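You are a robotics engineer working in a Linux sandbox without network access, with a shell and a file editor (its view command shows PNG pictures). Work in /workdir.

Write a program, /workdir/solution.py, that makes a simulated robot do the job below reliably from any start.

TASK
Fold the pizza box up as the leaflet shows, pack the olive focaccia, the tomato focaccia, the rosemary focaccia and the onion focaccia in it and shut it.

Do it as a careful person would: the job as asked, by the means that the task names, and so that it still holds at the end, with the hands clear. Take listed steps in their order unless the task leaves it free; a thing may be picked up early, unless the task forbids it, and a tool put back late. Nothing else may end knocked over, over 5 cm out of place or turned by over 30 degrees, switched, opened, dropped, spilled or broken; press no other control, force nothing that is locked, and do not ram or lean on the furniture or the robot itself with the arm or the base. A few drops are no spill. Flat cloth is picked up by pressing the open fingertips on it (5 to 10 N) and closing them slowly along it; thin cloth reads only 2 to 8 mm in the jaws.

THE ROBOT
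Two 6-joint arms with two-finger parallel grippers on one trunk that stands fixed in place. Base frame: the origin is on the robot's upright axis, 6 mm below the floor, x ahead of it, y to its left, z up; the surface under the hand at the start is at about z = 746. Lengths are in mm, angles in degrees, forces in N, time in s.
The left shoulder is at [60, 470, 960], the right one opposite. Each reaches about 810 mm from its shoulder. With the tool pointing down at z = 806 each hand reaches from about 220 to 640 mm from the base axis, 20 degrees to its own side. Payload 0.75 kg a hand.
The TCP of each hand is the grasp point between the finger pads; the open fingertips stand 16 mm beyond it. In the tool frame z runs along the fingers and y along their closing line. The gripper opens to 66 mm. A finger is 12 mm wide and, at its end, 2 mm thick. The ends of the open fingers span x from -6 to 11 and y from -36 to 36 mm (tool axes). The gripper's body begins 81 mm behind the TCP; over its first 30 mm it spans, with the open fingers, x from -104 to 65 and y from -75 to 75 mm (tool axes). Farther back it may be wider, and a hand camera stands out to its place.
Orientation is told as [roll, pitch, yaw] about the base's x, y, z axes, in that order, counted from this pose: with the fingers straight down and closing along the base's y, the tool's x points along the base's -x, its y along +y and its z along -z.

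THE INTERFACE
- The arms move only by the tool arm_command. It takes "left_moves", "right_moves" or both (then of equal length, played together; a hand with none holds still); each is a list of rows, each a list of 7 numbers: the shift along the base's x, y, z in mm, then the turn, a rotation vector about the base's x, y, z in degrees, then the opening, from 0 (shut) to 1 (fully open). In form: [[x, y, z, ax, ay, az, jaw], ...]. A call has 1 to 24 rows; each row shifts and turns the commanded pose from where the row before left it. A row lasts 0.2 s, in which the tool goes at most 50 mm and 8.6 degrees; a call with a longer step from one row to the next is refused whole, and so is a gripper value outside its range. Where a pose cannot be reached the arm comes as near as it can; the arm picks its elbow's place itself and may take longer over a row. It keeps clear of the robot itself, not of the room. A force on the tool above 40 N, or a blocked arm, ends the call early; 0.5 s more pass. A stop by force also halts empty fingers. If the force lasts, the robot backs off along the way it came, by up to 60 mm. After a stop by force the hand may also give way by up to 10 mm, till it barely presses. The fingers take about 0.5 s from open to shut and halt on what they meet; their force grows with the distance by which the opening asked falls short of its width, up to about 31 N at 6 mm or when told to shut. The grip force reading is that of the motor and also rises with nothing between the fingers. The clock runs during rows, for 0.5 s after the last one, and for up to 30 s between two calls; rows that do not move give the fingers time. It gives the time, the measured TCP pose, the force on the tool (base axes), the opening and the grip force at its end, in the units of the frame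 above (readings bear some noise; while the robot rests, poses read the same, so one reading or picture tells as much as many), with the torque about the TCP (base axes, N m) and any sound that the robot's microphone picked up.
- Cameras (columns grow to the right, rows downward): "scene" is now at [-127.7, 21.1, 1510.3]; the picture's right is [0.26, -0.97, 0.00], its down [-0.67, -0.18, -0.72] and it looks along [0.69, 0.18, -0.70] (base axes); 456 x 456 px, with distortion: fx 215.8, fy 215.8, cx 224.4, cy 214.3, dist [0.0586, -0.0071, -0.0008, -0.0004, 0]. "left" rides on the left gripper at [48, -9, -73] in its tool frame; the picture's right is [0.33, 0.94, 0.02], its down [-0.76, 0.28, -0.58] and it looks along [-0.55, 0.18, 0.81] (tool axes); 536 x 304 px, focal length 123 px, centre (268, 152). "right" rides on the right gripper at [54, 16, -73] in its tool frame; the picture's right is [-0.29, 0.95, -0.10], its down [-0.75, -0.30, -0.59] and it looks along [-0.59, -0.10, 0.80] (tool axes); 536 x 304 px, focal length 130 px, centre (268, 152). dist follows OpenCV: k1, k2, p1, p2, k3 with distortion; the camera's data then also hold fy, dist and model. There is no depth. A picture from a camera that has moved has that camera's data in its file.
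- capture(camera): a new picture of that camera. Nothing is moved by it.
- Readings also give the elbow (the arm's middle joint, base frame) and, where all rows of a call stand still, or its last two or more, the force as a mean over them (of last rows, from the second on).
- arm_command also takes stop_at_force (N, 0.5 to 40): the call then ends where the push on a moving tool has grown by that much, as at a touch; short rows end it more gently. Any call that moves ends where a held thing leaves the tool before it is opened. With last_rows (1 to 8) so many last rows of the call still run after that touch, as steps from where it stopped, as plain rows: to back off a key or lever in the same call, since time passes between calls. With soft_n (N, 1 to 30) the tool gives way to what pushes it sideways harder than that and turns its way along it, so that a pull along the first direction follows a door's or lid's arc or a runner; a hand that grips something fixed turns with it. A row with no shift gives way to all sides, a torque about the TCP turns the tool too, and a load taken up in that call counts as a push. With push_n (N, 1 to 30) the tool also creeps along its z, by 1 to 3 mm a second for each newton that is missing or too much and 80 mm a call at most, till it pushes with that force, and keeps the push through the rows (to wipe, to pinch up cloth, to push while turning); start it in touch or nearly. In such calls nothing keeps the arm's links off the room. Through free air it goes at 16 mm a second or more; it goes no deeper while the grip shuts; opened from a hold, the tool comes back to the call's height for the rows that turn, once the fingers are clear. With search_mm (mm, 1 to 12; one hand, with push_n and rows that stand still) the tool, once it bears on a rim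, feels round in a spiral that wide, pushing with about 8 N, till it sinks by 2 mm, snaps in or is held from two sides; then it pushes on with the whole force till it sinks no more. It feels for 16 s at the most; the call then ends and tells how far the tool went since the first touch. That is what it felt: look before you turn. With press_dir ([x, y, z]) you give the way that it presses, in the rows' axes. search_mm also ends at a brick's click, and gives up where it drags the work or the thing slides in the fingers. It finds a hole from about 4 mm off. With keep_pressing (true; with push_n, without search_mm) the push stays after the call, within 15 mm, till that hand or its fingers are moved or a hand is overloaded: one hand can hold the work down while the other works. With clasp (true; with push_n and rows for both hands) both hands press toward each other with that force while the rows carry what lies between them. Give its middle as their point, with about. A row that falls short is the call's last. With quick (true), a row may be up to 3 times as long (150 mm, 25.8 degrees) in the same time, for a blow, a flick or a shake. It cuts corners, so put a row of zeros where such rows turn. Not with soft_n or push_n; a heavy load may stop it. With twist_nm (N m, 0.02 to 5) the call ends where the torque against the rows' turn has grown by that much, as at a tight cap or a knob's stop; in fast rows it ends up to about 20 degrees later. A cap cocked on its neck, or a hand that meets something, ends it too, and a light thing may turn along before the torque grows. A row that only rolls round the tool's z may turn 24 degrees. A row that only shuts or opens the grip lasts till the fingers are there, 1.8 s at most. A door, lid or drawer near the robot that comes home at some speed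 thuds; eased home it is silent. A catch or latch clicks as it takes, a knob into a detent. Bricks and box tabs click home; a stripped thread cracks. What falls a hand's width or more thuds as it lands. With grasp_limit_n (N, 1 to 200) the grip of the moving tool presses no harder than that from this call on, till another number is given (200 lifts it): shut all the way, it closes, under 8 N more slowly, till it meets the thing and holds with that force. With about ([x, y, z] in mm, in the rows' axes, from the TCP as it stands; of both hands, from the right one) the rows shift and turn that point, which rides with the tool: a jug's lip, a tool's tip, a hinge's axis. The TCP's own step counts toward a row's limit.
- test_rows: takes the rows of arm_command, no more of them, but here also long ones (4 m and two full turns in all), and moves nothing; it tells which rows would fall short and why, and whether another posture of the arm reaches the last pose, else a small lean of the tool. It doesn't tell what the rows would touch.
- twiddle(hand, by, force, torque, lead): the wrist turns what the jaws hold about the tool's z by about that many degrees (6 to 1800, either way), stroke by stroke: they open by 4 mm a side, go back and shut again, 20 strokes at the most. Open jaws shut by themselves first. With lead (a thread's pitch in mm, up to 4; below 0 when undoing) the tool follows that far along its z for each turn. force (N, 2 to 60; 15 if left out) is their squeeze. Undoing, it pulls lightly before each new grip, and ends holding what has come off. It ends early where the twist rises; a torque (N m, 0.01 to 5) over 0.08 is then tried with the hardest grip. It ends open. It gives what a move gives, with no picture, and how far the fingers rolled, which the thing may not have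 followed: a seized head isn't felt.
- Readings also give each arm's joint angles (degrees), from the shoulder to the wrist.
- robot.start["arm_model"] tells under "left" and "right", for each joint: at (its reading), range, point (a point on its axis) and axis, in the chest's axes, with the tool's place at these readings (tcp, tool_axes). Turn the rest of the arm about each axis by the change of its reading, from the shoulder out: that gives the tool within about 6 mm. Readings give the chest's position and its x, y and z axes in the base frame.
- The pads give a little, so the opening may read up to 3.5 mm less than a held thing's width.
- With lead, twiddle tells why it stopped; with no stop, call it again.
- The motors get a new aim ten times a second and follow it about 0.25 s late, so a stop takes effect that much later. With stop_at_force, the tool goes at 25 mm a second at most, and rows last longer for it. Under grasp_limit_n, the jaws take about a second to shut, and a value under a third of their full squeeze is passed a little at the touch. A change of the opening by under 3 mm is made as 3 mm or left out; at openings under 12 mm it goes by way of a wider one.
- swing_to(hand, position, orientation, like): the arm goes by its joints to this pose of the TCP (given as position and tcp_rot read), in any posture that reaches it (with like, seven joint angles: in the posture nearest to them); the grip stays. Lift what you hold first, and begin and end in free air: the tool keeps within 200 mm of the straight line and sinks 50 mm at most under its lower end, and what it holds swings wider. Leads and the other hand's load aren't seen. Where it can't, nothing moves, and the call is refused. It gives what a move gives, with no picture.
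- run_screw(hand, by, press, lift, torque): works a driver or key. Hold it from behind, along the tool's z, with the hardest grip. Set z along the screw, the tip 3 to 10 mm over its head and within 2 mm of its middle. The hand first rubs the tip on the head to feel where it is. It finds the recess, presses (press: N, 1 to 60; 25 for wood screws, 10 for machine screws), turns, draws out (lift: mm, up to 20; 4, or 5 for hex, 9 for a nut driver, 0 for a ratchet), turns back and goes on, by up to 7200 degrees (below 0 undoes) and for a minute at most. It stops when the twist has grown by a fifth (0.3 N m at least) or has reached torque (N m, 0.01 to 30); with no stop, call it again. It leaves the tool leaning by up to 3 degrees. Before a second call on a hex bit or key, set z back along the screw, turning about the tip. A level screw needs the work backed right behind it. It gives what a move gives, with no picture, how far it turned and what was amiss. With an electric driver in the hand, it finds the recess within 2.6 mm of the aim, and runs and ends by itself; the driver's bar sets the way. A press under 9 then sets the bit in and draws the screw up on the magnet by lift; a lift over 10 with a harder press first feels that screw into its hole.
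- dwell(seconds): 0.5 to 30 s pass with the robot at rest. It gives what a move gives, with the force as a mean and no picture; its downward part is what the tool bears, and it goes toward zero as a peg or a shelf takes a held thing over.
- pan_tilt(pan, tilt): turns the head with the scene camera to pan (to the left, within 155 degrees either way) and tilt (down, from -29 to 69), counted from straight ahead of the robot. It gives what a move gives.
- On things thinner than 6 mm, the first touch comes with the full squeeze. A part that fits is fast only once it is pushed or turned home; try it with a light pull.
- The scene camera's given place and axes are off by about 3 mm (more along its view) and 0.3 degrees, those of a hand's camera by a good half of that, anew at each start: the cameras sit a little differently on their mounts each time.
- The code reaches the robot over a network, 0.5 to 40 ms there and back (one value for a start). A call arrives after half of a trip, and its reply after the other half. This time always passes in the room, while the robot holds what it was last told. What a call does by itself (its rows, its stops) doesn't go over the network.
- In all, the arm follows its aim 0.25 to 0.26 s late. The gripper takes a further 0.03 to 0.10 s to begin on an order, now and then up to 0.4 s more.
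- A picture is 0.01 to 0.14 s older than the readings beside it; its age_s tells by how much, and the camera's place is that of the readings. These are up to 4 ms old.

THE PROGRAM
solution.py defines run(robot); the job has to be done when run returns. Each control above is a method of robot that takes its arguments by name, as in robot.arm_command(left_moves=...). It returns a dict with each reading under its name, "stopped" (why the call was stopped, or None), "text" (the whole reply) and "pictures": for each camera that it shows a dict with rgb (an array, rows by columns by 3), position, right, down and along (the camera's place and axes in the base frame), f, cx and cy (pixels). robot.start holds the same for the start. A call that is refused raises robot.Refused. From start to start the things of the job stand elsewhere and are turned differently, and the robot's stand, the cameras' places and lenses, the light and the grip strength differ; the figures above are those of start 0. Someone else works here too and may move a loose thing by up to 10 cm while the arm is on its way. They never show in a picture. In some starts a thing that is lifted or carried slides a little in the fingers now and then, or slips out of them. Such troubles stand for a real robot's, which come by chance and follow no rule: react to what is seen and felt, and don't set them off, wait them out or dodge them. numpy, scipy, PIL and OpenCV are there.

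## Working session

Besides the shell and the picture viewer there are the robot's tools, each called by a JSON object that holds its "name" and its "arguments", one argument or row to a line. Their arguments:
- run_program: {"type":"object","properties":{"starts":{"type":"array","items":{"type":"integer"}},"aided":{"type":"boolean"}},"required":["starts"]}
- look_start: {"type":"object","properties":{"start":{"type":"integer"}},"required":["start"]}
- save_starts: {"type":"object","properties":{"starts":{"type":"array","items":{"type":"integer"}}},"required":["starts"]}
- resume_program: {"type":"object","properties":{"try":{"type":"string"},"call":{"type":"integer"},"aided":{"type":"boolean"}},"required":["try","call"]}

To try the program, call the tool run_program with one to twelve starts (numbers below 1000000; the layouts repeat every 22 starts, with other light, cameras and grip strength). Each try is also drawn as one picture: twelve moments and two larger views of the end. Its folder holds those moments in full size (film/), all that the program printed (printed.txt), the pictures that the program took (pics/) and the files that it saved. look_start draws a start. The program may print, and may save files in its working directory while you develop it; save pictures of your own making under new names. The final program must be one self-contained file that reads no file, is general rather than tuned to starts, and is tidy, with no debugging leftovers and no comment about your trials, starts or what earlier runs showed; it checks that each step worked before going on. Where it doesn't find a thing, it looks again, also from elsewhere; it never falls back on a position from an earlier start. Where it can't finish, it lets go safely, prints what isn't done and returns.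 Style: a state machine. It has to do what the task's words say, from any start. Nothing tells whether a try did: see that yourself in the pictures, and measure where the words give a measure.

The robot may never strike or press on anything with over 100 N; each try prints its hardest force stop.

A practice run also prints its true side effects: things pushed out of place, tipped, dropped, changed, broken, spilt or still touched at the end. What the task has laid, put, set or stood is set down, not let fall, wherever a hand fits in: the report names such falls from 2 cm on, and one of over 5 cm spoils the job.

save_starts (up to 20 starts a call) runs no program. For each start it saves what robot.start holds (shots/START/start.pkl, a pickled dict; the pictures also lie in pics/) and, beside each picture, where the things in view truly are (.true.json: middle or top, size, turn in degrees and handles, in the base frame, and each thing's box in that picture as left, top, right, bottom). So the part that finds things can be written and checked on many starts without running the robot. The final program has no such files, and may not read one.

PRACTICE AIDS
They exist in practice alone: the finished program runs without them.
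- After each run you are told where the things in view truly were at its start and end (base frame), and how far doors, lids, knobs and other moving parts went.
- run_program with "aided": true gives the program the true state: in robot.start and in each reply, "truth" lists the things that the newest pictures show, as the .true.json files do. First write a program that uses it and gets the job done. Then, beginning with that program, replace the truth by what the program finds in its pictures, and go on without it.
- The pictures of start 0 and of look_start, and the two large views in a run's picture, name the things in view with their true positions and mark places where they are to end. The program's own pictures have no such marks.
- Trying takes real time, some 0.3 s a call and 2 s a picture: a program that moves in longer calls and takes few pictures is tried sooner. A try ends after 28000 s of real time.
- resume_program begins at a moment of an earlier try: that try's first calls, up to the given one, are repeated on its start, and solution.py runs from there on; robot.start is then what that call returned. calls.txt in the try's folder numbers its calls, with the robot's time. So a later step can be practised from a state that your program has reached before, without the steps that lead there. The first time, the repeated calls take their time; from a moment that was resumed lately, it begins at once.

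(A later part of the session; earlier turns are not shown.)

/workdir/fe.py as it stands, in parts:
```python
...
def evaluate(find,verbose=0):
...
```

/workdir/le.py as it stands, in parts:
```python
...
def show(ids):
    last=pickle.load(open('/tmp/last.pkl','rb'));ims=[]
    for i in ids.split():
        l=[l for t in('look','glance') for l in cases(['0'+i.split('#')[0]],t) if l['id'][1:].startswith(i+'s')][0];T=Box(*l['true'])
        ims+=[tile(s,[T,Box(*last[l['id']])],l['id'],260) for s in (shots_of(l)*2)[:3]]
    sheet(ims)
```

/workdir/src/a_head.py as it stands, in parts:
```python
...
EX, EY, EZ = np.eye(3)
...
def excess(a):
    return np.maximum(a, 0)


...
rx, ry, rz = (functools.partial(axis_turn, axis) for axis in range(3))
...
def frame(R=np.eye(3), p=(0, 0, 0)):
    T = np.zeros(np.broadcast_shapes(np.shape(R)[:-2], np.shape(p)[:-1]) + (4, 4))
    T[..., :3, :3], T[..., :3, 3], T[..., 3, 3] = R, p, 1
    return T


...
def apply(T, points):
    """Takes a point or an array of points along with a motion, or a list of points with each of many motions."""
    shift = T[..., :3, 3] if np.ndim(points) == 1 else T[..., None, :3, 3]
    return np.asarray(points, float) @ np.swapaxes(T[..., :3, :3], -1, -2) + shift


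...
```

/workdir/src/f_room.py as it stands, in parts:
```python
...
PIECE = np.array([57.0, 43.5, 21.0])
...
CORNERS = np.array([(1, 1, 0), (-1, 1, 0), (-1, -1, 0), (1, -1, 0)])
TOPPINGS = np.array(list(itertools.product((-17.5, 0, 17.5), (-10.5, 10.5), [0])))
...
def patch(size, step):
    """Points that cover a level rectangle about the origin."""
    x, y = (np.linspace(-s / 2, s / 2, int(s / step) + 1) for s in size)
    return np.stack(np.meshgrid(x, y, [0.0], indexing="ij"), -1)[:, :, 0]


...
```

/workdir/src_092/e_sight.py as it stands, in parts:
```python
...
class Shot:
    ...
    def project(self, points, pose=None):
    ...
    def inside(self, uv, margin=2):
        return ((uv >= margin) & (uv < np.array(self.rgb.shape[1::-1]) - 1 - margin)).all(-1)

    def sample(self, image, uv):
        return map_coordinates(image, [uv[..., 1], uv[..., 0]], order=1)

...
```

```bash
cd /workdir; cat src/i_worker.py; cat src/c_arms.py
```

```text
# ---------------------------------------------------------------- getting about and looking

def attitudes(hand, place):
    """Ways for a tool to point down at a place, and their small costs for being unusual."""
    out = atan2d(*(place - shoulder(hand))[1::-1])
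    leans = [(0, 0)] + list(itertools.product((12, 24, 35, 44), (-70, -35, 0, 35, 70)))
    yaw, lean, toward = np.array([(yaw, *lean) for yaw in range(-120, 121, 30) for lean in leans], float).T
    return attitude(out + yaw, lean, out + toward), lean / 8 + abs(yaw) / 60 + abs(toward) / 30


class Worker:
    """Moves the hands through the room and looks at the things in it."""

    def __init__(self, robot):
        self.robot, self.arms = robot, Arms(robot)
        self.mounts = dict.fromkeys(("scene", *SIDE), np.eye(4))
        self.tints = collections.defaultdict(list)
        self.box = Box(frame(p=[380, 120, 745]))
        self.room = None
        self.busy, self.filled = set(), set()

    def other_arm(self, hand):
        return self.arms[OTHER[hand]].balls()

    def crowding(self, hand, poses, jaw, avoid):
        """How awkward poses are, and how near they come to the room and to some balls."""
        return awkwardness(self.room, hand, poses, jaw) + excess(35 - gap(hull(hand, poses, jaw), avoid))

    def easiest(self, hand, options, poses_for):
        return min(options, key=lambda option: effort(self.room, hand, np.array(poses_for(option))) // 3)

    def route(self, hand, pose, below=0.0):
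        """A path to a pose over the tops of the box and the other things, with room for a load below the fingertips."""
        start = self.arms[hand].goal
        way = forward(hand, np.linspace(joints_for(hand, start), joints_for(hand, pose), 11))
        bow = np.sin(np.linspace(0, np.pi, len(way)))[:, None] * [-0.3, SIDE[hand], 0]
        detours = np.array(list(itertools.product(range(0, 260, 20), (0, 60, 120))))
        paths = np.array([frame(p=aside * bow + excess(min(start[2, 3], pose[2, 3]) + lift - way[:, 2:3, 3]) * EZ) @ way
                          for lift, aside in detours])
        balls = hull(hand, paths[:, 1:-1]) - [0, 0, below, 0]
        near = np.minimum(gap(balls, self.box.balls()), (balls[..., 2] - balls[..., 3]).min(-1) - self.box.pose[2, 3])
        near = np.minimum(near, gap(balls, self.other_arm(hand)) - 15)
        near = np.minimum(near, self.room.gap(balls)) if self.room else near
        costs = (3 * excess(20 - near) + unease(hand, paths[:, 1:-1])).max(1) + detours.sum(1) / 30
        return [*paths[costs.argmin()], pose]

    def travel(self, hand, pose, jaw=None, below=0.0, within=4.0):
        if OTHER[hand] not in self.busy and gap(hull(hand, raised(pose, np.array([[0], [90]]))), self.other_arm(hand)).min() < 50:
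            self.park(OTHER[hand])
        self.arms.reach(hand, *self.route(hand, pose, below), within=within, jaw=jaw, push=ZERO)

    def approach(self, hand, pose, jaw):
        """Brings a hand to where its work begins."""
        self.travel(hand, pose, jaw)
        if not self.busy and np.abs(self.glance([hand]).balls() - self.box.balls()).max() > 20:
            raise Trouble("the box has been moved")
        self.busy.add(hand)

    def park(self, *hands):
        poses = {h: frame(attitude(-25 * SIDE[h]), [310, 400 * SIDE[h], self.box.pose[2, 3] + 220]) for h in hands}
        self.arms.play({h: self.arms.steps(h, self.route(h, pose), push=ZERO) for h, pose in poses.items()})

    def shoot(self, camera):
        picture = self.robot.capture(camera=camera)["pictures"][camera]
        shot = Shot(camera, picture, self.arms.arm.get(camera), self.arms.balls(), self.box.pose[2, 3], self.tints[camera])
        shot.pose = shot.pose @ self.mounts[camera]
        note('shot', shot=shot)
        return shot

    def lookout(self, hand):
        """A pose from which a hand's camera overlooks the box."""
        s, yaw = SIDE[hand], self.box.yaw()
        target = apply(self.box.pose, [-25, 20 + 60 * s, 10])
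        poses = [viewing_pose(target, attitude(yaw, lean, yaw - s * toward), distance)
                 for lean in (28, 36, 44, 52) for toward in (60, 80) for distance in (300 + 20 * s, 350)]
        return self.easiest(hand, poses, lambda pose: [pose])

    def varied_views(self, hand, count=9):
        """Poses that show the box to a hand's camera in postures as unlike as can be."""
        poses = []
        for spot in itertools.product((-90, 90), (-130, 50, 230)):
            target = apply(self.box.pose, [*spot, 0])
            out = atan2d(*(target - shoulder(hand))[1::-1])
            poses += [viewing_pose(target, attitude(out + yaw, lean, out + toward), distance) for yaw, lean, toward, distance in
                      itertools.product(range(-120, 121, 40), (8, 32, 55), (-70, 0, 70), (190, 270))]
        poses = np.array(poses)
        balls, q = hull(hand, poses), joints_for(hand, poses)
        good = ((self.crowding(hand, poses, 1, self.other_arm(hand)) < 9) & (np.abs(q[:, 3:] - [0, 65, 0]) < [95, 47, 130]).all(1)
                & (self.room.gap(balls) > 45) & ((balls[..., 2] - balls[..., 3]).min(-1) > self.box.pose[2, 3] + 55))
        poses, q = poses[good], q[good]
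        unlike, chosen = cdist(q, q, "seuclidean"), [0]
        for _ in range(count):
            chosen.append(unlike[chosen].min(0).argmax())
        return poses[sorted(chosen[1:], key=lambda n: q[n, 5])]

    def calibrate(self, scene):
        """Finds the zero errors of the joints and the mounts of the cameras from many views of the flat blank."""
        shots, start = [scene], self.box.pose
        for hand in SIDE:
            for pose in self.varied_views(hand):
                self.travel(hand, pose, below=25, within=20)
                shots.append(self.shoot(hand))
            self.park(hand)

        def model(x):
            errors = dict(zip(SIDE, x[10:].reshape(2, 2, 6)))
            poses = [forward(s.camera, s.q + errors[s.camera][0]) @ s.mount @ nudged(errors[s.camera][1]) for s in shots[1:]]
            return Box(start @ frame(rz(x[3]), x[:3])), [scene.told @ nudged(x[4:10])] + poses

        spread = np.array([10, 10, 7, 3] + [3, 3, 5, 0.3, 0.3, 0.3] + 2 * ([2] * 6 + [1.7] * 3 + [0.2] * 3))
        x, misses = adjust(model, spread, shots, (22, 14, 8, 5, 3, 2))
        note('calibrated', x=x, misses=misses)
        if np.percentile(np.abs(np.concatenate(misses)), 70) > 0.9:
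            raise Trouble("the views of the blank do not agree")
        self.box, self.mounts["scene"] = model(x)[0], nudged(x[4:10])
        for hand, (zero, mount) in zip(SIDE, x[10:].reshape(2, 2, 6)):
            self.arms[hand].zero, self.mounts[hand] = zero, nudged(mount)
            self.arms[hand].goal = forward(hand, self.arms[hand].aim + zero)

    def survey(self):
        """Finds the blank and the things round it and calibrates the arms."""
        self.arms.anchor(*SIDE)
        self.park(*SIDE)
        scene = self.shoot("scene")
        self.box, score = search_table(scene, self.box, range(-180, 180, 4), 400)
        if score < 0.4:
            raise Trouble("the flat blank was not found")
        self.room = Room(scene, self.box)
        self.calibrate(scene)
        self.room = Room(scene, self.box)
        poses = [piece.pose for piece in self.gather(len(HUES), self.room.search_spots()[:2])]
        self.room.furnish(poses if len(poses) >= len(HUES) else None)

    def in_box(self, place):
        return (np.abs(apply(inverse(self.box.pose), place)[:2]) < [80, 60]).all()

    def pieces_near(self, spot, span):
        """The focaccias that the right camera sees round a spot, which is either in the box or beside it."""
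        shot, inside, pieces = self.shoot("right"), self.in_box(spot), []
        for pose in find_pieces(shot, np.r_[spot[:2], self.room.level + (CARD if inside else BOARD) + PIECE[2] / 2], span):
            place, ray = pose[:3, 3], (pose - shot.pose)[:3, 3]
            beside = self.room.inland[cell_of(place)] > -20 and shot.sample(shot.cover(self.box), shot.project(place[None])) < 0.5
            if self.in_box(place) if inside else beside:
                lower = 0 if inside or self.room.board[cell_of(place)] else BOARD
                pieces.append(Piece(frame(p=-lower / ray[2] * ray) @ pose, topping_hue(shot, pose)))
        return pieces

    def hover(self, spot, hands):
        """Takes the camera of the handiest of some hands over a spot; returns that hand."""
        views = []
        for hand, lean in itertools.product(hands, (-8, -2, 4, 10, 16, 22)):
            out = atan2d(*(spot - shoulder(hand))[1::-1])
            pose = viewing_pose(spot, attitude(out, lean, out), 225)
            views.append((awkwardness(self.room, hand, pose) + lean / 4, hand, pose))
        _, hand, pose = min(views, key=lambda view: view[0])
        self.travel(hand, pose, 1, within=10)
        return hand

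    def pieces_under(self, spot):
        self.hover(spot, ["right"])
        return self.pieces_near(spot, 280)

    def gather(self, count, spots):
        """Looks at one spot after another until so many focaccias are found."""
        pieces = []
        for spot in spots:
            pieces += [new for new in self.pieces_under(spot) if all(apart(new.pose, old.pose) > 35 for old in pieces)]
            if len(pieces) >= count:
                break
        return pieces

    def glance(self, hands, doubtful=None):
        """Measures the box from where the cameras are; where they do not tell, it is as expected."""
        shots = [self.shoot(camera) for camera in (*hands, "scene")]
        box, match = measure(self.box, shots, doubtful or {}, 3)
        note('glance', shots=shots, box=box, match=match, doubtful=doubtful or {}, trust=3)
        return box if match > SURE_MATCH else self.box

    def look(self, doubtful=None, trust=3):
        """Measures the box with the cameras of the free hands, after a close look at a doubtful panel."""
        free, doubtful = [hand for hand in SIDE if hand not in self.busy], doubtful or {}
        for _ in range(2):
            spots = [apply(self.box.place(name), PANELS[name].outline.mean(0)) for name in doubtful]
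            shots = [self.shoot(self.hover(spot, free)) for spot in spots[:1]]
            for hand in sorted(free, key=lambda hand: hand not in [shot.camera for shot in shots]):
                self.arms.move(hand, *self.route(hand, self.lookout(hand)), jaw=1, push=ZERO)
            shots += [self.shoot(camera) for camera in (*free, "scene")]
            box, match = measure(self.box, shots, doubtful, trust)
            note('look', shots=shots, box=box, match=match, doubtful=doubtful, trust=trust)
            if match > GOOD_MATCH:
                self.box = box
                return
            self.park(*free)
            self.box = search_table(self.shoot("scene"), self.box, self.box.yaw() + np.arange(-88, 90, 4), 170)[0]
        raise Trouble("the box was not recognised")
# ---------------------------------------------------------------- moving the arms

JOINT_FRICTION = np.array([0.34, 0.72, 0.52, 0.15, 0.15, 0.3])
JOINT_STIFFNESS = np.array([1.25, 4.8, 3.7, 1.2, 2.0, 0.4])


def sag(q):
    """How far each soft joint must be led to bear the arm's weight."""
    level = sind(q[1] + q[2])
    return np.array([0, -0.9 * sind(q[1] + 11) - 0.6 * level, -0.55 * level, 0, 0, 0])


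class Arm:
    """What is known of one arm: readings, their errors and the pose last commanded."""

    def __init__(self, hand, reply):
        self.hand = hand
        self.zero, self.sense, self.bias = np.zeros((3, 6))
        self.jaw = 1.0
        self.push = np.zeros(3)
        self.read(reply)
        self.command = self.goal = self.reading
        self.aim = self.ordered = self.q_before = self.q

    def read(self, reply):
        h = self.hand
        R = Rotation.from_euler("xyz", reply[h + "_tcp_rot"], degrees=True).as_matrix() @ DOWN
        self.reading = frame(R, reply[h + "_position"])
        self.q = np.delete(reply[h + "_joint angles"], 2)
        exact = joints_for(h, self.reading)
        if np.abs(exact - self.q).max() < 2:
            self.q = exact
        self.force = np.array(reply.get(h + "_mean force", reply[h + "_force"]), float)
        self.width = reply[h + "_grip_width"]

    @property
    def pose(self):
        """Best estimate of where the tool truly is."""
        return forward(self.hand, self.q + self.zero)

    def tip(self, point=TIP):
        return apply(self.pose, point)

    def lag(self):
        return apply(self.goal, TIP) - self.tip()

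    def balls(self):
        """Balls that cover the whole arm."""
        balls = hull(self.hand, self.pose, self.width / OPENING)
        return np.vstack([balls, np.linspace(balls[-6] + [0, 0, 0, 14], [*shoulder(self.hand), 50], 7)])

    def levers(self, q):
        """How the fingertips move with each joint, in metres a radian."""
        here = apply(forward(self.hand, q), TIP)
        return np.array([apply(forward(self.hand, q + d), TIP) - here for d in 0.0573 * np.eye(6)])

    def strain(self, q):
        """How far each soft joint must be led to bear the arm and exert self.push."""
        return sag(q) + (self.levers(q) @ self.push / JOINT_STIFFNESS if self.push.any() else 0.0)

    def stiffness(self):
        """Newtons at the fingertips for each millimetre that they are held off their command."""
        levers = self.levers(self.q)
        return np.linalg.inv(17.45 * levers.T @ (levers / JOINT_STIFFNESS[:, None]))

    def row_to(self, goal, jaw, push):
        """The row that takes the tool to a true pose, leading each joint by its friction."""
        q, self.push = joints_for(self.hand, goal) - self.zero, push
        self.sense = np.clip(self.sense + (q - self.aim) / 0.12, -1, 1)
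        self.ordered = q + self.bias + JOINT_FRICTION * self.sense + self.strain(q)
        command = forward(self.hand, self.ordered)
        shift = command[:3, 3] - self.command[:3, 3]
        spin = turn_vector(command[:3, :3] @ self.command[:3, :3].T)
        share = min(1.0, 49 / (np.linalg.norm(shift) + 1e-9), 8.5 / (np.linalg.norm(spin) + 1e-9))
        self.command = frame(turn(share * spin) @ self.command[:3, :3], self.command[:3, 3] + share * shift)
        self.aim, self.goal, self.jaw = q, goal, jaw
        return [float(v) for v in (*(share * shift), *(share * spin), np.clip(jaw, 0, 1))]

    def learn(self):
        """In free air, splits each joint's lag behind its command into friction and sag."""
        lag = self.ordered - self.q - self.strain(self.q)
        sliding = self.sense * (self.q - self.q_before) > 0.12
        held = np.clip(self.bias, lag - JOINT_FRICTION, lag + JOINT_FRICTION)
        self.bias += 0.6 * (np.where(sliding, lag - JOINT_FRICTION * np.sign(self.sense), held) - self.bias)
        self.sense = np.clip((lag - self.bias) / JOINT_FRICTION, -1, 1)
        self.aim = self.q.copy()


class Arms:
    """Moves both arms along paths of true poses."""

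    def __init__(self, robot):
        self.robot = robot
        self.arm = {h: Arm(h, robot.start) for h in SIDE}
        self.sounds = []

    def __getitem__(self, hand):
        return self.arm[hand]

    def balls(self):
        return np.vstack([arm.balls() for arm in self.arm.values()])

    def take(self, reply):
        for arm in self.arm.values():
            arm.read(reply)
        self.sounds += [str(v) for k, v in reply.items() if "sound" in k or "heard" in k]
        return reply

    def chain(self, hand, marks, speed=30.0):
        """Cuts a path through marks of (pose, jaw, push) into rows; speed is in mm a row."""
        arm = self.arm[hand]
        rows = [(arm.goal, arm.jaw, arm.push)]
        for pose, jaw, push in marks:
            last, last_jaw, last_push = rows[-1]
            far = apart(pose, last) / speed
            spin = np.linalg.norm(turn_vector(pose[:3, :3] @ last[:3, :3].T)) / min(6.5, 1.5 + speed / 2)
            n = int(np.ceil(max(1, far, spin, 3 * abs(jaw - last_jaw), np.linalg.norm(push - last_push) / 3)))
            rows += [(blend(last, pose, s, TIP), last_jaw + s * (jaw - last_jaw), last_push + s * (push - last_push))
                     for s in np.arange(1, n + 1) / n]
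        return rows[1:]

    def steps(self, hand, poses, jaw=None, push=None, speed=30.0):
        arm = self.arm[hand]
        jaw = arm.jaw if jaw is None else jaw
        push = arm.push if push is None else np.asarray(push, float)
        return self.chain(hand, [(pose, jaw, push) for pose in poses or [arm.goal]], speed)

    def play(self, plans, **options):
        """Plays the steps of one or both hands together; goes on where a call ends early for a harmless reason."""
        count = max(len(p) for p in plans.values())
        plans = {h: p + p[-1:] * (count - len(p)) for h, p in plans.items()}
        for h, plan in plans.items():
            self.arm[h].q_before = self.arm[h].q
            if joint_margin(h, np.array([step[0] for step in plan])).min() < -15:
                raise Trouble(f"a path of the {h} hand is out of reach")
        done = 0
        while done < count:
            rows = {h + "_moves": [self.arm[h].row_to(*s) for s in p[done:done + 24]] for h, p in plans.items()}
            reply = self.take(self.robot.arm_command(**rows, **options))
            short = [int(re.search(r"\d+", str(remark))[0]) for key, remark in reply.items() if "out of reach" in key]
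            if reply["stopped"]:
                plans = {h: plans.get(h, [(arm.goal, arm.jaw, arm.push)] * count) for h, arm in self.arm.items()}
                self.anchor(*SIDE)
                slip = re.search(r"row (\d+) \((\w+) hand.*left the tool", reply["stopped"])
                if not slip or self.arm[slip[2]].width < EMPTY:
                    raise Trouble(reply["stopped"])
                done = min(done + int(slip[1]), count - 1)
            elif short:
                self.anchor(*plans)
                done += min(short)
                if any(apart(self.arm[h].pose, plan[done - 1][0]) > 25 for h, plan in plans.items()):
                    raise Trouble("a hand fell short of its goal")
            else:
                done += 24

    def move(self, hand, *poses, jaw=None, push=None, speed=30.0, **options):
        self.play({hand: self.steps(hand, poses, jaw, push, speed)}, **options)

    def follow(self, hand, legs, speed=5.0, most=10.0, after=None):
        """Follows legs of (pose, jaw, expected load), pushing harder where the tool falls behind; calls after for each."""
        arm, extra = self.arm[hand], np.zeros(3)
        for leg in legs:
            self.play({hand: self.chain(hand, [(pose, jaw, load + extra) for pose, jaw, load in leg], speed)})
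            extra += 0.6 * arm.stiffness() @ arm.lag()
            extra *= min(1.0, most / (np.linalg.norm(extra) + 1e-9))
            note(extra, hand, peek=1)
            if after:
                after()

    def bear(self, hand, force, idle):
        """With the fingertips stuck on something, trims the push until the reading matches."""
        arm = self.arm[hand]
        for _ in range(2):
            missing = force + arm.force - idle
            if np.linalg.norm(missing) < 3.5:
                break
            self.move(hand, push=arm.push + 0.8 * missing)

    def settle(self, hand, within=1.5, tries=2):
        """In free air, corrects the command until the tool rests at its goal."""
        arm = self.arm[hand]
        for _ in range(tries):
            if np.linalg.norm(arm.lag()) < within:
                break
            arm.learn()
            self.move(hand, arm.goal)

    def reach(self, hand, *poses, within=1.5, **how):
        """Moves through free air and settles at the last pose."""
        plan = self.steps(hand, poses, **how)
        before = plan[-2][0] if len(plan) > 1 else self.arm[hand].goal
        end, *rest = plan[-1]
        self.play({hand: plan[:-1] + [(blend(before, end, s), *rest) for s in (0.6, 0.88, 1.0)]})
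        self.settle(hand, within)

    def anchor(self, *hands):
        """Tells hands outright to stay where they are, so that the poses from which rows count are known."""
        for hand in hands:
            arm = self.arm[hand]
            arm.aim, arm.ordered = arm.q, arm.q + sag(arm.q)
            arm.command = forward(hand, arm.ordered)
            angles = Rotation.from_matrix(arm.command[:3, :3] @ DOWN).as_euler("xyz", degrees=True)
            with contextlib.suppress(self.robot.Refused):
                self.take(self.robot.swing_to(hand=hand, position=arm.command[:3, 3].tolist(), orientation=angles.tolist(),
                                              like=np.insert(arm.ordered, 2, 0).tolist()))
            arm.goal = arm.pose

    def pinch(self, hand, **options):
        self.move(hand, jaw=0, **options)
        if self.arm[hand].width < EMPTY:
            raise Trouble(f"the {hand} hand missed the card")

    def nudge(self, hand, offset, **how):
        self.move(hand, frame(p=offset) @ self.arm[hand].goal, **how)

    def wait(self, seconds):
        self.take(self.robot.dwell(seconds=seconds))
```

```bash
cd /workdir; cat src/a_head.py; for f in fv.py fe.py fx.py fx4.py f114.py ed.py mkq.sh final.py; do echo "#### $f"; cat $f; done
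```

```text
"""Folds a pizza box from its flat blank, packs four focaccias in it and shuts it."""
import collections
import contextlib
import enum
import functools
import itertools
import re

import cv2
import numpy as np
from scipy.interpolate import interp1d
from scipy.ndimage import distance_transform_edt, map_coordinates
from scipy.optimize import linear_sum_assignment
from scipy.spatial.distance import cdist
from scipy.spatial.transform import Rotation


class Trouble(Exception):
    """A step could not be carried out."""


# ---------------------------------------------------------------- geometry

EX, EY, EZ = np.eye(3)
ZERO = np.zeros(3)


def sind(a):
    return np.sin(np.radians(a))


def cosd(a):
    return np.cos(np.radians(a))


def acosd(c):
    return np.degrees(np.arccos(np.clip(c, -1, 1)))


def atan2d(y, x):
    return np.degrees(np.arctan2(y, x))


def excess(a):
    return np.maximum(a, 0)


def unit(v):
    v = np.asarray(v, float)
    return v / (np.linalg.norm(v, axis=-1, keepdims=True) + 1e-12)


def axis_turn(axis, angle):
    R = np.zeros(np.shape(angle) + (3, 3))
    i, j = (axis + 1) % 3, (axis + 2) % 3
    R[..., axis, axis] = 1
    R[..., i, i] = R[..., j, j] = cosd(angle)
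    R[..., j, i] = sind(angle)
    R[..., i, j] = -R[..., j, i]
    return R


rx, ry, rz = (functools.partial(axis_turn, axis) for axis in range(3))


def turn(vector):
    """Rotation matrix of a rotation vector in degrees."""
    return cv2.Rodrigues(np.radians(np.asarray(vector, float)))[0]


def turn_vector(R):
    return Rotation.from_matrix(R).as_rotvec(degrees=True)


def frame(R=np.eye(3), p=(0, 0, 0)):
    T = np.zeros(np.broadcast_shapes(np.shape(R)[:-2], np.shape(p)[:-1]) + (4, 4))
    T[..., :3, :3], T[..., :3, 3], T[..., 3, 3] = R, p, 1
    return T


def inverse(T):
    return frame(T[:3, :3].T, -T[:3, :3].T @ T[:3, 3])


def apply(T, points):
    """Takes a point or an array of points along with a motion, or a list of points with each of many motions."""
    shift = T[..., :3, 3] if np.ndim(points) == 1 else T[..., None, :3, 3]
    return np.asarray(points, float) @ np.swapaxes(T[..., :3, :3], -1, -2) + shift


def apart(A, B):
    return np.linalg.norm((A - B)[:3, 3])


def about(R, point):
    """The rigid motion that turns by R about a point."""
    return frame(R, np.asarray(point, float) - R @ point)


def blend(A, B, s, point=(0, 0, 0)):
    """The pose a share s of the way from A to B; the given tool point goes straight."""
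    R = turn(s * turn_vector(B[:3, :3] @ A[:3, :3].T)) @ A[:3, :3]
    return frame(R, (1 - s) * apply(A, point) + s * apply(B, point) - R @ point)


#### fv.py
import glob,pickle,sys
exec(''.join(open(f).read() for f in sorted(glob.glob('/workdir/src/[a-h]_*.py'))))
from PIL import Image
D=pickle.load(open('/workdir/food2.pkl','rb'))
def shot_of(o):
    s=Shot('right',o['pic'],None,np.zeros((0,4)),o['level'],[]);s.pose=o['pose'];return s
def aim(o):
    s=shot_of(o);r=s.pose[:3,:3]@np.array([0,-.62,.78]);return s.pose[:3,3]+r*(o['level']+21-s.pose[2,3])/r[2]
if __name__=='__main__':
    ims=[]
    for i in eval('np.r_[%s]'%sys.argv[1]):
        o=D[i];im=o['pic']['rgb'][:170,150:400].copy()
        im=cv2.resize(im,None,fx=1.25,fy=1.25,interpolation=cv2.INTER_CUBIC)
        cv2.putText(im,f"{i} {o['run'][9:]} #{o['n']}",(3,12),0,.45,(255,255,0),1);ims.append(im)
    ims+=[ims[0]*0]*(-len(ims)%5)
    Image.fromarray(np.vstack([np.hstack(ims[i:i+5]) for i in range(0,len(ims),5)])).save('/workdir/pics/m.png')
#### fe.py
from fv import *
np.set_printoptions(precision=3,suppress=True,linewidth=200)
def evaluate(find,verbose=0):
    tp=[];fp=[];err=[];miss=[]
    for i,o in enumerate(D):
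        s=shot_of(o);c=aim(o)
        if o['box'] and np.abs(apply(inverse(o['box'][0]),c)[:2]).max()<130: c[2]=o['level']+12
        else: c[2]=o['level']+21
        found=find(s,c,300);used=set()
        for k,f in o['food'].items():
            cor=s.project(apply(f,patch((62,48),8))+10*EZ);r=f[:3,3]-s.pose[:3,3]
            vis=s.inside(cor).all() and s.sample(s.red,cor).mean()>0 and (s.sample(cv2.blur(s.rgb[...,0],(7,7)),cor)>60).all() and np.abs(f[:2,3]-c[:2]).max()<115 and abs(f[2,3]-c[2])<6 and np.hypot(*r[:2])<-r[2]*1.1
            m=[j for j,(sc,p) in enumerate(found) if np.linalg.norm(p[:2,3]-f[:2,3])<(12 if vis else 35)];used|=set(m)
            if vis and m:
                sc,p=found[m[0]];E=inverse(f)@p;tp.append((sc,i,k));err.append((E[0,3],E[1,3],wrap(atan2d(E[1,0],E[0,0]),180),*(p[:2,3]-f[:2,3]),i))
            elif vis: miss.append((i,k))
        fp+=[(sc,i) for j,(sc,p) in enumerate(found) if j not in used]
    err=np.array(err);r=lambda l:[(round(float(a[0]),3),*a[1:]) for a in l]
    print('n',len(tp),'miss',miss,'\n tp',r(sorted(tp)[:6]),'\n fp',r(sorted(fp)[::-1][:6]),'\n err',np.percentile(np.abs(err[:,:3]),[50,90,100],axis=0).T.round(1).tolist(),[int(e[5]) for e in err if abs(e[2])>7])
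    return err
if __name__=='__main__': evaluate(find_pieces)
def show(find,idx):
    ims=[]
    for i in idx:
        o=D[i];s=shot_of(o);c=aim(o)
        c[2]=o['level']+(12 if o['box'] and np.abs(apply(inverse(o['box'][0]),c)[:2]).max()<130 else 21)
        uv=s.project(patch((300,300),1)+c+10*EZ);top=np.stack([s.sample(ch,uv) for ch in cv2.split(s.rgb)],-1).astype('uint8').copy()
        px=lambda P:np.int32((P[...,1::-1]-c[1::-1]+150)*16)
        for sc,p in find(s,c,300)[:5]:
            cv2.polylines(top,[px(apply(p,np.array([(1,1,0),(1,-1,0),(-1,-1,0),(-1,1,0)])*PIECE/2))],1,(0,255,255),1,shift=4);cv2.putText(top,f'{sc:.3f}',tuple(int(v) for v in px(p[:3,3])//16-[20,30]),0,.4,(255,255,255))
        for f in o['food'].values(): cv2.circle(top,tuple(int(v) for v in px(f[:3,3])//16),2,(0,0,255),-1)
        cv2.putText(top,str(i),(3,12),0,.45,(255,255,0));ims.append(top)
    ims+=[ims[0]*0]*(-len(ims)%5)
    Image.fromarray(np.vstack([np.hstack(ims[i:i+5]) for i in range(0,len(ims),5)])).save('/workdir/pics/m.png')
#### fx.py
import glob,pickle,sys
exec(''.join(open(f).read() for f in sorted(glob.glob('/workdir/src_092/[a-f]_*.py'))))
from PIL import Image
np.set_printoptions(precision=2,suppress=True,linewidth=200)
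C=pickle.load(open('/workdir/crops.pkl','rb'))
wrap=lambda a,p=180:(a+p/2)%p-p/2
YAW=np.arange(-90,90,7.5);XY=np.arange(-42,43,3.)
def at(image,marks,yaw0):
    """image at marks for all yaws and shifts: (yaw,x,y,*marks)"""
    m=marks.reshape(-1,3);out=np.empty((len(YAW),len(m),len(XY),len(XY)),np.float32)
    big=cv2.resize(np.float32(image),None,fx=3,fy=3,interpolation=cv2.INTER_LINEAR)
    for a,yaw in enumerate(YAW):
        for b,(i,j) in enumerate(np.int32(np.rint(((m@rz(yaw+yaw0).T)[:,:2]+48)*2+1))): out[a,b]=big[i:i+169:6,j:j+169:6]
    return np.moveaxis(out,1,-1).reshape(len(YAW),len(XY),len(XY),*marks.shape[:-1])
def judge(score,step=1,name='',show=0):
    R=[]
    for n,c in list(enumerate(C))[::step]:
        y0=c['all'][0,2];S=score(c,lambda im,m:at(im,m,y0))
        Y,X0,X1=np.meshgrid(YAW+y0,XY,XY,indexing='ij')
        near=lambda t,d,a:(np.hypot(X0-t[0],X1-t[1])<d)&(np.abs(wrap(Y-t[2]))<a)
        good=np.where(near(c['all'][0],10,10),S,0);b=np.unravel_index(good.argmax(),S.shape)
        wrong=~np.any([near(t,13,20) for t in c['all'][:1]]+[near(t,30,99) for t in c['all'][1:]],0)
        R.append((good.max()/(S[wrong].max()+1e-6),good.max(),S[wrong].max(),c['inbox'],n,c['dist']))
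    R=np.array(R)
    for ib in (0,1):
        r=R[R[:,3]==ib];w=r[np.argsort(r[:,0])[:6]]
        print(name,'box' if ib else 'board',len(r),'ratio',np.percentile(r[:,0],[0,1,5,25,50]),'true',np.percentile(r[:,1],[0,1,5,50]).round(3).tolist(),'wrong',np.percentile(r[:,2],[50,95,100]).round(3).tolist(),w[:,4].astype(int))
    return R
def sheet(ns):
    ims=[cv2.resize(np.uint8(C[n]['rgb'][20:-20,20:-20]),(130,130)) for n in ns];ims+=[ims[0]*0]*(-len(ims)%12)
    for n,im in zip(ns,ims): cv2.putText(im,str(n),(2,11),0,.4,(255,255,0))
    Image.fromarray(np.vstack([np.hstack(ims[i:i+12]) for i in range(0,len(ims),12)])).save('/workdir/pics/m.png')
G=lambda im,s:cv2.GaussianBlur(np.float32(im),(0,0),s)
disc=lambda n:cv2.getStructuringElement(cv2.MORPH_ELLIPSE,(n,n))
def old(c,at):
    golden=G(np.sqrt(c['rgb'])@[1,0,-1]/c['exp'],.8);dough=G(np.log(c['rgb']+15)@[.4,1,-.4],.7)
    spotty=G(cv2.morphologyEx(dough,cv2.MORPH_BLACKHAT,disc(13)),1.8)
    t=np.sort(excess(at(spotty,TOPPINGS)-.8*at(spotty,CRUST).mean(-1,keepdims=True)))
    s=excess(-np.diff(at(golden,BRINKS).mean(-1),axis=-2)[...,0,:])+.02
    return (t[...,:4]*s).prod(-1)**.125
def ring(d,n=9,cut=2):
    c=CORNERS*(PIECE/2+d);return np.linspace(c,np.roll(c,1,0),n,axis=1)[:,cut:n-cut]
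def new(c,at,w=(1,1,-2),din=-3,dout=4,floor=.01,use_in=1,tb=9,k=13):
    y=G(np.sqrt(c['rgb'])@w/c['exp']/2,.7);filled=cv2.morphologyEx(y,cv2.MORPH_CLOSE,disc(k))
    dough=G(np.log(c['rgb']+15)@[.4,1,-.4],.7);spotty=cv2.blur(cv2.morphologyEx(dough,cv2.MORPH_BLACKHAT,disc(13)),(tb,tb))
    t=at(spotty,TOPPINGS).min(-1)
    inner=at(filled,ring(din)).mean(-1);outer=at(y,ring(dout)).mean(-1)
    if use_in: inner=np.minimum(inner,at(filled,TOPPINGS*1.2).min(-1,keepdims=True))
    s=(excess(inner-outer)+floor).prod(-1)**.25
    return np.sqrt(s*t)
if __name__=='__main__':
    judge(old,2,'old');judge(new,2,'new');judge(functools.partial(new,use_in=0),2,'new0')
#### fx4.py
from fx import *
import fx,io,contextlib
fx.C[:]=[c for n,c in enumerate(fx.C) if n not in(41,42,43,72,76)]
P0=dict(wg=1,wb=1.25,dout=2.5,tb=7,k=9,k2=9,sp=1.2,a=.35,db=-.4,de=2.,ef=.004,inn=2,fi=.004,low=4,ts=1.,g=.7,scales=(.96,1.05),same=0)
def gen(c,at,p):
    y=G(np.sqrt(c['rgb'])@[1,p['wg'],-p['wb']]/c['exp']/(1+p['wg']),p['g']);filled=cv2.morphologyEx(y,cv2.MORPH_CLOSE,disc(p['k']))
    dough=G(np.log(c['rgb']+15)@[0,1,p['db']],.7);bh=2*(filled-y) if p['same'] else cv2.morphologyEx(dough,cv2.MORPH_BLACKHAT,disc(p['k2']));spotty=cv2.blur(bh,(p['tb'],p['tb']))
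    out=[]
    for sc in p['scales']:
        t=np.sort(excess(at(spotty,TOPPINGS*sc*p['ts'])))[...,:p['low']].prod(-1)**(1/p['low'])
        outer=at(y,sc*ring(p['dout'])).mean(-1)
        i=(excess(at(filled,TOPPINGS*p['sp']*sc).min(-1,keepdims=True)-outer)+p['fi']).prod(-1)**.25
        e=(excess(at(y,sc*ring(-p['de'])).mean(-1)-outer)+p['ef']).prod(-1)**.25
        out.append((i**p['inn']*e)**((1-p['a'])/(p['inn']+1))*t**p['a'])
    return np.max(out,0)
def cost(p):
    with contextlib.redirect_stdout(io.StringIO()): R=judge(lambda c,at:gen(c,at,p),1)
    return float((np.exp(-8*np.log(np.maximum(R[:,0],.85)))*np.where(R[:,3],.5,1)).sum())
if __name__=='__main__':
    from multiprocessing import Pool
    opts=dict(low=[2,3,4,6],same=[0,1],a=[.25,.35,.5],tb=[5,7,9],ts=[.9,1,1.1,1.2],k=[7,9,11],k2=[7,9,11],sp=[1.1,1.2,1.3],inn=[1,2,3],dout=[2,2.5,3.5],wg=[.6,1,1.5],wb=[1,1.25,1.6],scales=[(1,),(.96,1.05),(.94,1,1.07)])
    p=dict(P0);best=cost(p);print(best)
    with Pool(2) as pool:
        for k,vs in opts.items():
            vs=[v for v in vs if v!=p[k]];cs=pool.map(cost,[dict(p,**{k:v}) for v in vs])
            if min(cs)<best*.96: best=min(cs);p[k]=vs[int(np.argmin(cs))]
            print(k,dict(zip(vs,np.round(cs,2).tolist())),p[k],round(best,2),flush=True)
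    print(p);judge(lambda c,at:gen(c,at,p),1,'gen');judge(old,1,'old')
#### f114.py
import glob,json,sys
exec(''.join(open(f).read() for f in sorted(glob.glob('/workdir/src/[a-h]_*.py'))))
from PIL import Image
np.set_printoptions(precision=2,suppress=True,linewidth=200)
ims=[]
for n in (696,698,702,706):
    p=json.load(open(f'runs/092_start114/pics/{n}_right.json'));p['rgb']=np.array(Image.open(f'runs/092_start114/pics/{n}_right.png').convert('RGB'))
    s=Shot('right',p,None,np.zeros((0,4)),746,[]);c=np.array([286,-219,766.])
    F=find_pieces(s,c,140);print(n,[(f[:2,3],atan2d(f[1,0],f[0,0])) for f in F])
    uv=s.project(patch((140,140),.5)+c+10*EZ);top=np.stack([s.sample(ch,uv) for ch in cv2.split(s.rgb)],-1).astype('uint8').copy()
    g=s.sample(np.sqrt(s.rgb)@[1,0,-1],uv)/s.exposure
    px=lambda P:np.int32((P[...,1::-1]-c[1::-1]+70)*32)
    for f in F: cv2.polylines(top,[px(apply(f,CORNERS*PIECE/2))],1,(0,255,255),1,shift=4)
    ims.append(np.vstack([top,np.uint8(np.clip(g*400+40,0,255))[...,None].repeat(3,2)]))
Image.fromarray(np.hstack(ims)).save('pics/m.png')
#### ed.py
def sub(f,a,b):
    f=__import__('glob').glob(f'/workdir/src/{f}_*.py')[0]
    s=open(f).read();assert s.count(a)==1,(f,a,s.count(a));open(f,'w').write(s.replace(a,b))
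#### mkq.sh
#!/bin/bash
./mk.sh <<'E'

def trial():
    global TRIES
    TRIES=4;QUIET[0]=1;steps()
E
#### final.py
"""builds the final solution.py"""
import glob,re,py_compile
s='\n\n\n'.join(open(f).read().strip('\n') for f in sorted(glob.glob('/workdir/src/[a-w]_*.py')))+'\n'
s=re.sub(r'(?m)^ +note\(.*\n','',s);assert 'note(' not in s
open('/workdir/solution.py','w').write(s);py_compile.compile('/workdir/solution.py',doraise=True);print(s.count('\n'),'lines; longest',max(map(len,s.split('\n'))))
```

```bash
cd /workdir; sed -n 1,75p src/e_sight.py; grep -n "CORNERS\|CRUST\|BRINKS" src/*.py; cat > fn.py <<'E'
from fe import *
import time
BRINKS = np.array([np.linspace(c, np.roll(c, 1, 0), 9, axis=1)[:, 2:-2] for c in (CORNERS * (PIECE / 2 + d) for d in (-2, 2.5))])
def disc(size):
    return cv2.getStructuringElement(cv2.MORPH_ELLIPSE, (size, size))
STAT=[]
def find(shot, centre, span, least=0.02, pre=0.012):
    points = patch((span, span), 1.5) + centre
    uv = shot.project(points + PIECE[2] / 2 * EZ)
    golden = cv2.GaussianBlur(shot.sample(np.sqrt(shot.rgb) @ [0.625, 0.375, -0.78], uv) / shot.exposure, (0, 0), 0.7)
    filled = cv2.morphologyEx(golden, cv2.MORPH_CLOSE, disc(9))
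    dough = cv2.GaussianBlur(shot.sample(np.log(shot.rgb + 15) @ [0, 1, -0.4], uv), (0, 0), 0.7)
    spotty = cv2.blur(cv2.morphologyEx(dough, cv2.MORPH_BLACKHAT, disc(7)), (7, 7))
    in_view = np.float32(shot.inside(uv))

    def at(image, poses, marks):
        cells = (apply(poses, marks.reshape(-1, 3)) - points[0, 0])[..., :2] / 1.5
        return map_coordinates(image, np.moveaxis(cells, -1, 0), order=1).reshape(-1, *marks.shape[:-1])

    def likeness(poses, size=1.0):
        rim, around = np.moveaxis(at(golden, poses, size * BRINKS).mean(-1), 1, 0)
        core = at(filled, poses, 1.2 * size * TOPPINGS).min(1, keepdims=True)
        outline = ((excess(core - around) + 0.004) * (excess(rim - around) + 0.004)).prod(1) ** 0.0625
        toppings = np.sort(excess(at(spotty, poses, size * TOPPINGS)))[:, :2].prod(1) ** 0.25
        return outline * toppings * at(in_view, poses, BRINKS[0]).min((1, 2))

    busy = cv2.blur(spotty, (19, 19))[::2, ::2]
    poses = frame(rz(np.arange(-90, 90, 7.5))[:, None], points[::2, ::2][busy >= min(pre, busy.max())]).reshape(-1, 4, 4)
    shifts = np.array([frame(rz(yaw), shift) for yaw in np.arange(-6, 7, 1.5) for shift in patch((6, 6), 1).reshape(-1, 3)])
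    both=lambda poses: np.maximum(likeness(poses,.96),likeness(poses,1.05))
    scores, found = both(poses), []
    while scores.max() > least:
        near = poses[scores.argmax()] @ shifts
        fine=both(near)
        found.append((fine.max(),near[fine.argmax()]))
        STAT.append((scores.max(),fine.max(),at(cv2.blur(spotty,(19,19)),found[-1][1][None],np.zeros((1,3)))[0,0],len(poses)))
        scores[np.linalg.norm(poses[:, :3, 3] - found[-1][1][:3, 3], axis=1) < 43] = 0
    return found
if __name__=='__main__':
    t=time.time();evaluate(find);print((time.time()-t)/len(D));S=np.array(STAT);print(np.percentile(S[S[:,1]>.05],[0,1,5,50,100],axis=0))
E
timeout 560 python3 fn.py
```

```text
# ---------------------------------------------------------------- seeing

CELL = 4.0
GOOD_MATCH, SURE_MATCH = 0.33, 0.43
GRID = np.stack(np.meshgrid(np.arange(60, 860, CELL), np.arange(-620, 780, CELL), [0.0], indexing="ij"), -1)[:, :, 0]
SPHERE = unit(list(itertools.product((-1, 0, 1), repeat=3)))
WORKTOP = GRID[42:128:3, 80:268:3].reshape(-1, 3)


def cell_of(points):
    """Index into GRID of the cells under the points."""
    ij = np.rint((np.asarray(points)[..., :2] - GRID[0, 0, :2]) / CELL).astype(int)
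    return tuple(np.moveaxis(np.clip(ij, 0, np.array(GRID.shape[:2]) - 1), -1, 0))


def nudged(v):
    """The small motion given by a shift and a rotation vector."""
    return frame(turn(v[3:6]), v[:3])


class Shot:
    """A picture and its camera. The warmth of a pixel is 0 on the table and 1 or more on card.

    The tints are those that the table had in this camera's pictures so far."""

    def __init__(self, camera, picture, arm, robot, table, tints):
        self.camera, self.robot, self.rgb = camera, robot, picture["rgb"].astype(np.float32)
        self.told = self.pose = frame(np.array([picture[k] for k in ("right", "down", "along")]).T, picture["position"])
        self.focal = np.array([picture["f"], picture.get("fy", picture["f"])])
        self.centre = np.array([picture["cx"], picture["cy"]])
        self.dist = picture.get("dist", np.zeros(5))
        if arm:
            self.q, self.mount = arm.q, inverse(arm.reading) @ self.told
            self.pose = arm.pose @ self.mount
        self.red, green, blue = cv2.split(cv2.GaussianBlur(self.rgb, (0, 0), 0.6) + 4)
        redness, blueness = np.log(self.red / green) + np.clip(self.red - 235, 0, 20) / 160, np.log(blue / green)
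        uv = self.project(WORKTOP + table * EZ)
        uv = uv[self.inside(uv)] if self.inside(uv).sum() > 60 else self.centre * (1 + np.mgrid[-1:1:30j, -1:1:30j].reshape(2, -1).T)
        self.lit = np.float32(np.maximum(self.red, green) > 0.34 * np.percentile(self.sample(green, uv), 80))
        reds, blues, lit = (self.sample(cv2.blur(image, (5, 5)), uv) for image in (redness, blueness, self.lit))
        cloth = np.argsort(reds - lit)[int(0.04 * lit.sum()):int(0.2 * lit.sum()) + 1]
        self.exposure = np.sqrt(np.median(self.sample(green, uv[cloth])))
        tints.append(np.median([reds[cloth], blues[cloth]], 1))
        tint = tints[-1] if np.abs(tints[-1] - np.median(tints, 0)).max() < 0.05 else np.median(tints, 0)
        redness, blueness = redness - tint[0], blueness - tint[1]
        self.warmth = (redness - 0.7 * np.maximum(blueness, 0)) / 0.22
        self.pale = np.clip(cv2.blur(blueness, (3, 3)) / 0.06 - 0.8, 0, 1)

    def project(self, points, pose=None):
        local = apply(inverse(self.pose if pose is None else pose), points)
        x, y = np.moveaxis(np.clip(local[..., :2] / np.maximum(local[..., 2:], 1.0), -30, 30), -1, 0)
        k1, k2, p1, p2, k3 = self.dist
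        r2 = np.minimum(x * x + y * y, 3.5)
        radial = 1 + r2 * (k1 + r2 * (k2 + r2 * k3))
        return self.centre + self.focal * np.stack([x * radial + 2 * p1 * x * y + p2 * (r2 + 2 * x * x),
                                                    y * radial + 2 * p2 * x * y + p1 * (r2 + 2 * y * y)], -1)

    def inside(self, uv, margin=2):
        return ((uv >= margin) & (uv < np.array(self.rgb.shape[1::-1]) - 1 - margin)).all(-1)

    def sample(self, image, uv):
        return map_coordinates(image, [uv[..., 1], uv[..., 0]], order=1)

    def hidden(self):
        """The pixels that the robot covers."""
        mask, balls = np.zeros(self.red.shape, np.float32), self.robot
        if self.camera == "scene":
            body = [(x, s * y, BODY_TOP) for x, s in ((BODY_FRONT, 1), (60, -1)) for y in range(-450, 451, 50)]
            cv2.fillPoly(mask, [np.int32(self.project(body))], 1.0)
        for *centre, radius in balls[(balls[:, :3] - self.pose[:3, 3]) @ self.pose[:3, 2] > balls[:, 3] + 3]:
            cv2.fillConvexPoly(mask, cv2.convexHull(np.int32(self.project(centre + radius * SPHERE))), 1.0)
        return mask

src/f_room.py:8:CORNERS = np.array([(1, 1, 0), (-1, 1, 0), (-1, -1, 0), (1, -1, 0)])
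src/f_room.py:10:CRUST = np.array(list(itertools.product((-24, -8.7, 8.7, 24), (-18, 0, 18), [0])))
src/f_room.py:11:BRINKS = np.array([np.linspace(c, np.roll(c, 1, 0), 9, axis=1)[:, 2:-2] for c in (CORNERS * (PIECE / 2 + d) for d in (-3, 3.5))])
src/f_room.py:35:        toppings = np.sort(excess(at(spotty, poses, TOPPINGS) - 0.8 * at(spotty, poses, CRUST).mean(1, keepdims=True)))
src/f_room.py:36:        sides = excess(-np.diff(at(golden, poses, BRINKS).mean(-1), axis=1)[:, 0]) + 0.02
src/f_room.py:37:        return (toppings[:, :4] * sides).prod(1) ** 0.125 * at(in_view, poses, BRINKS[0]).min((1, 2))
src/h_plan.py:106:    feet = [*CORNERS * [112 if step is STEPS[-1] else 90, 80, 0]] + ([180 * PANELS[step.part].out] if step.skill == "fold_side" else [])Traceback (most recent call last):
  File "/workdir/fn.py", line 40, in <module>
    t=time.time();evaluate(find);print((time.time()-t)/len(D));S=np.array(STAT);print(np.percentile(S[S[:,1]>.05],[0,1,5,50,100],axis=0))
                  ~~~~~~~~^^^^^^
  File "/workdir/fe.py", line 15, in evaluate
    sc,p=found[m[0]];E=inverse(f)@p;tp.append((sc,i,k));err.append((E[0,3],E[1,3],wrap(atan2d(E[1,0],E[0,0]),180),*(p[:2,3]-f[:2,3]),i))
                                                                                  ^^^^
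NameError: name 'wrap' is not defined. Did you mean: 'cramp'?
```

```bash
cd /workdir; sed -i 's/^def evaluate/wrap=lambda a,p=180:(a+p\/2)%p-p\/2\ndef evaluate/' fe.py; nproc; timeout 560 python3 fn.py
```

```text
2
n 430 miss [(60, 'to'), (64, 'to')] 
 tp [(0.044, 141, 'ro'), (0.048, 145, 'ro'), (0.05, 310, 'on'), (0.056, 303, 'on'), (0.057, 193, 'ro'), (0.057, 88, 'on')] 
 fp [(0.039, 63), (0.035, 62), (0.033, 170), (0.032, 248), (0.029, 343), (0.029, 158)] 
 err [[1.7, 3.8, 10.6], [1.3, 3.2, 7.2], [1.8, 4.6, 12.0]] [4, 160, 164, 173, 292, 301, 302]
0.5161555614371313
[[    0.036     0.05      0.013 14760.   ]
 [    0.045     0.053     0.017 25202.88 ]
 [    0.055     0.059     0.02  31293.6  ]
 [    0.102     0.11      0.048 53976.   ]
 [    0.243     0.252     0.14  98232.   ]]
```

```bash
cd /workdir; python3 - <<'E'
from fn import *
show(lambda s,c,sp:find(s,c,sp,.026),[60,64,63,62,170,248,343,141,145,310,4,160,173,292,301])
E
```

```text
(no output)
```

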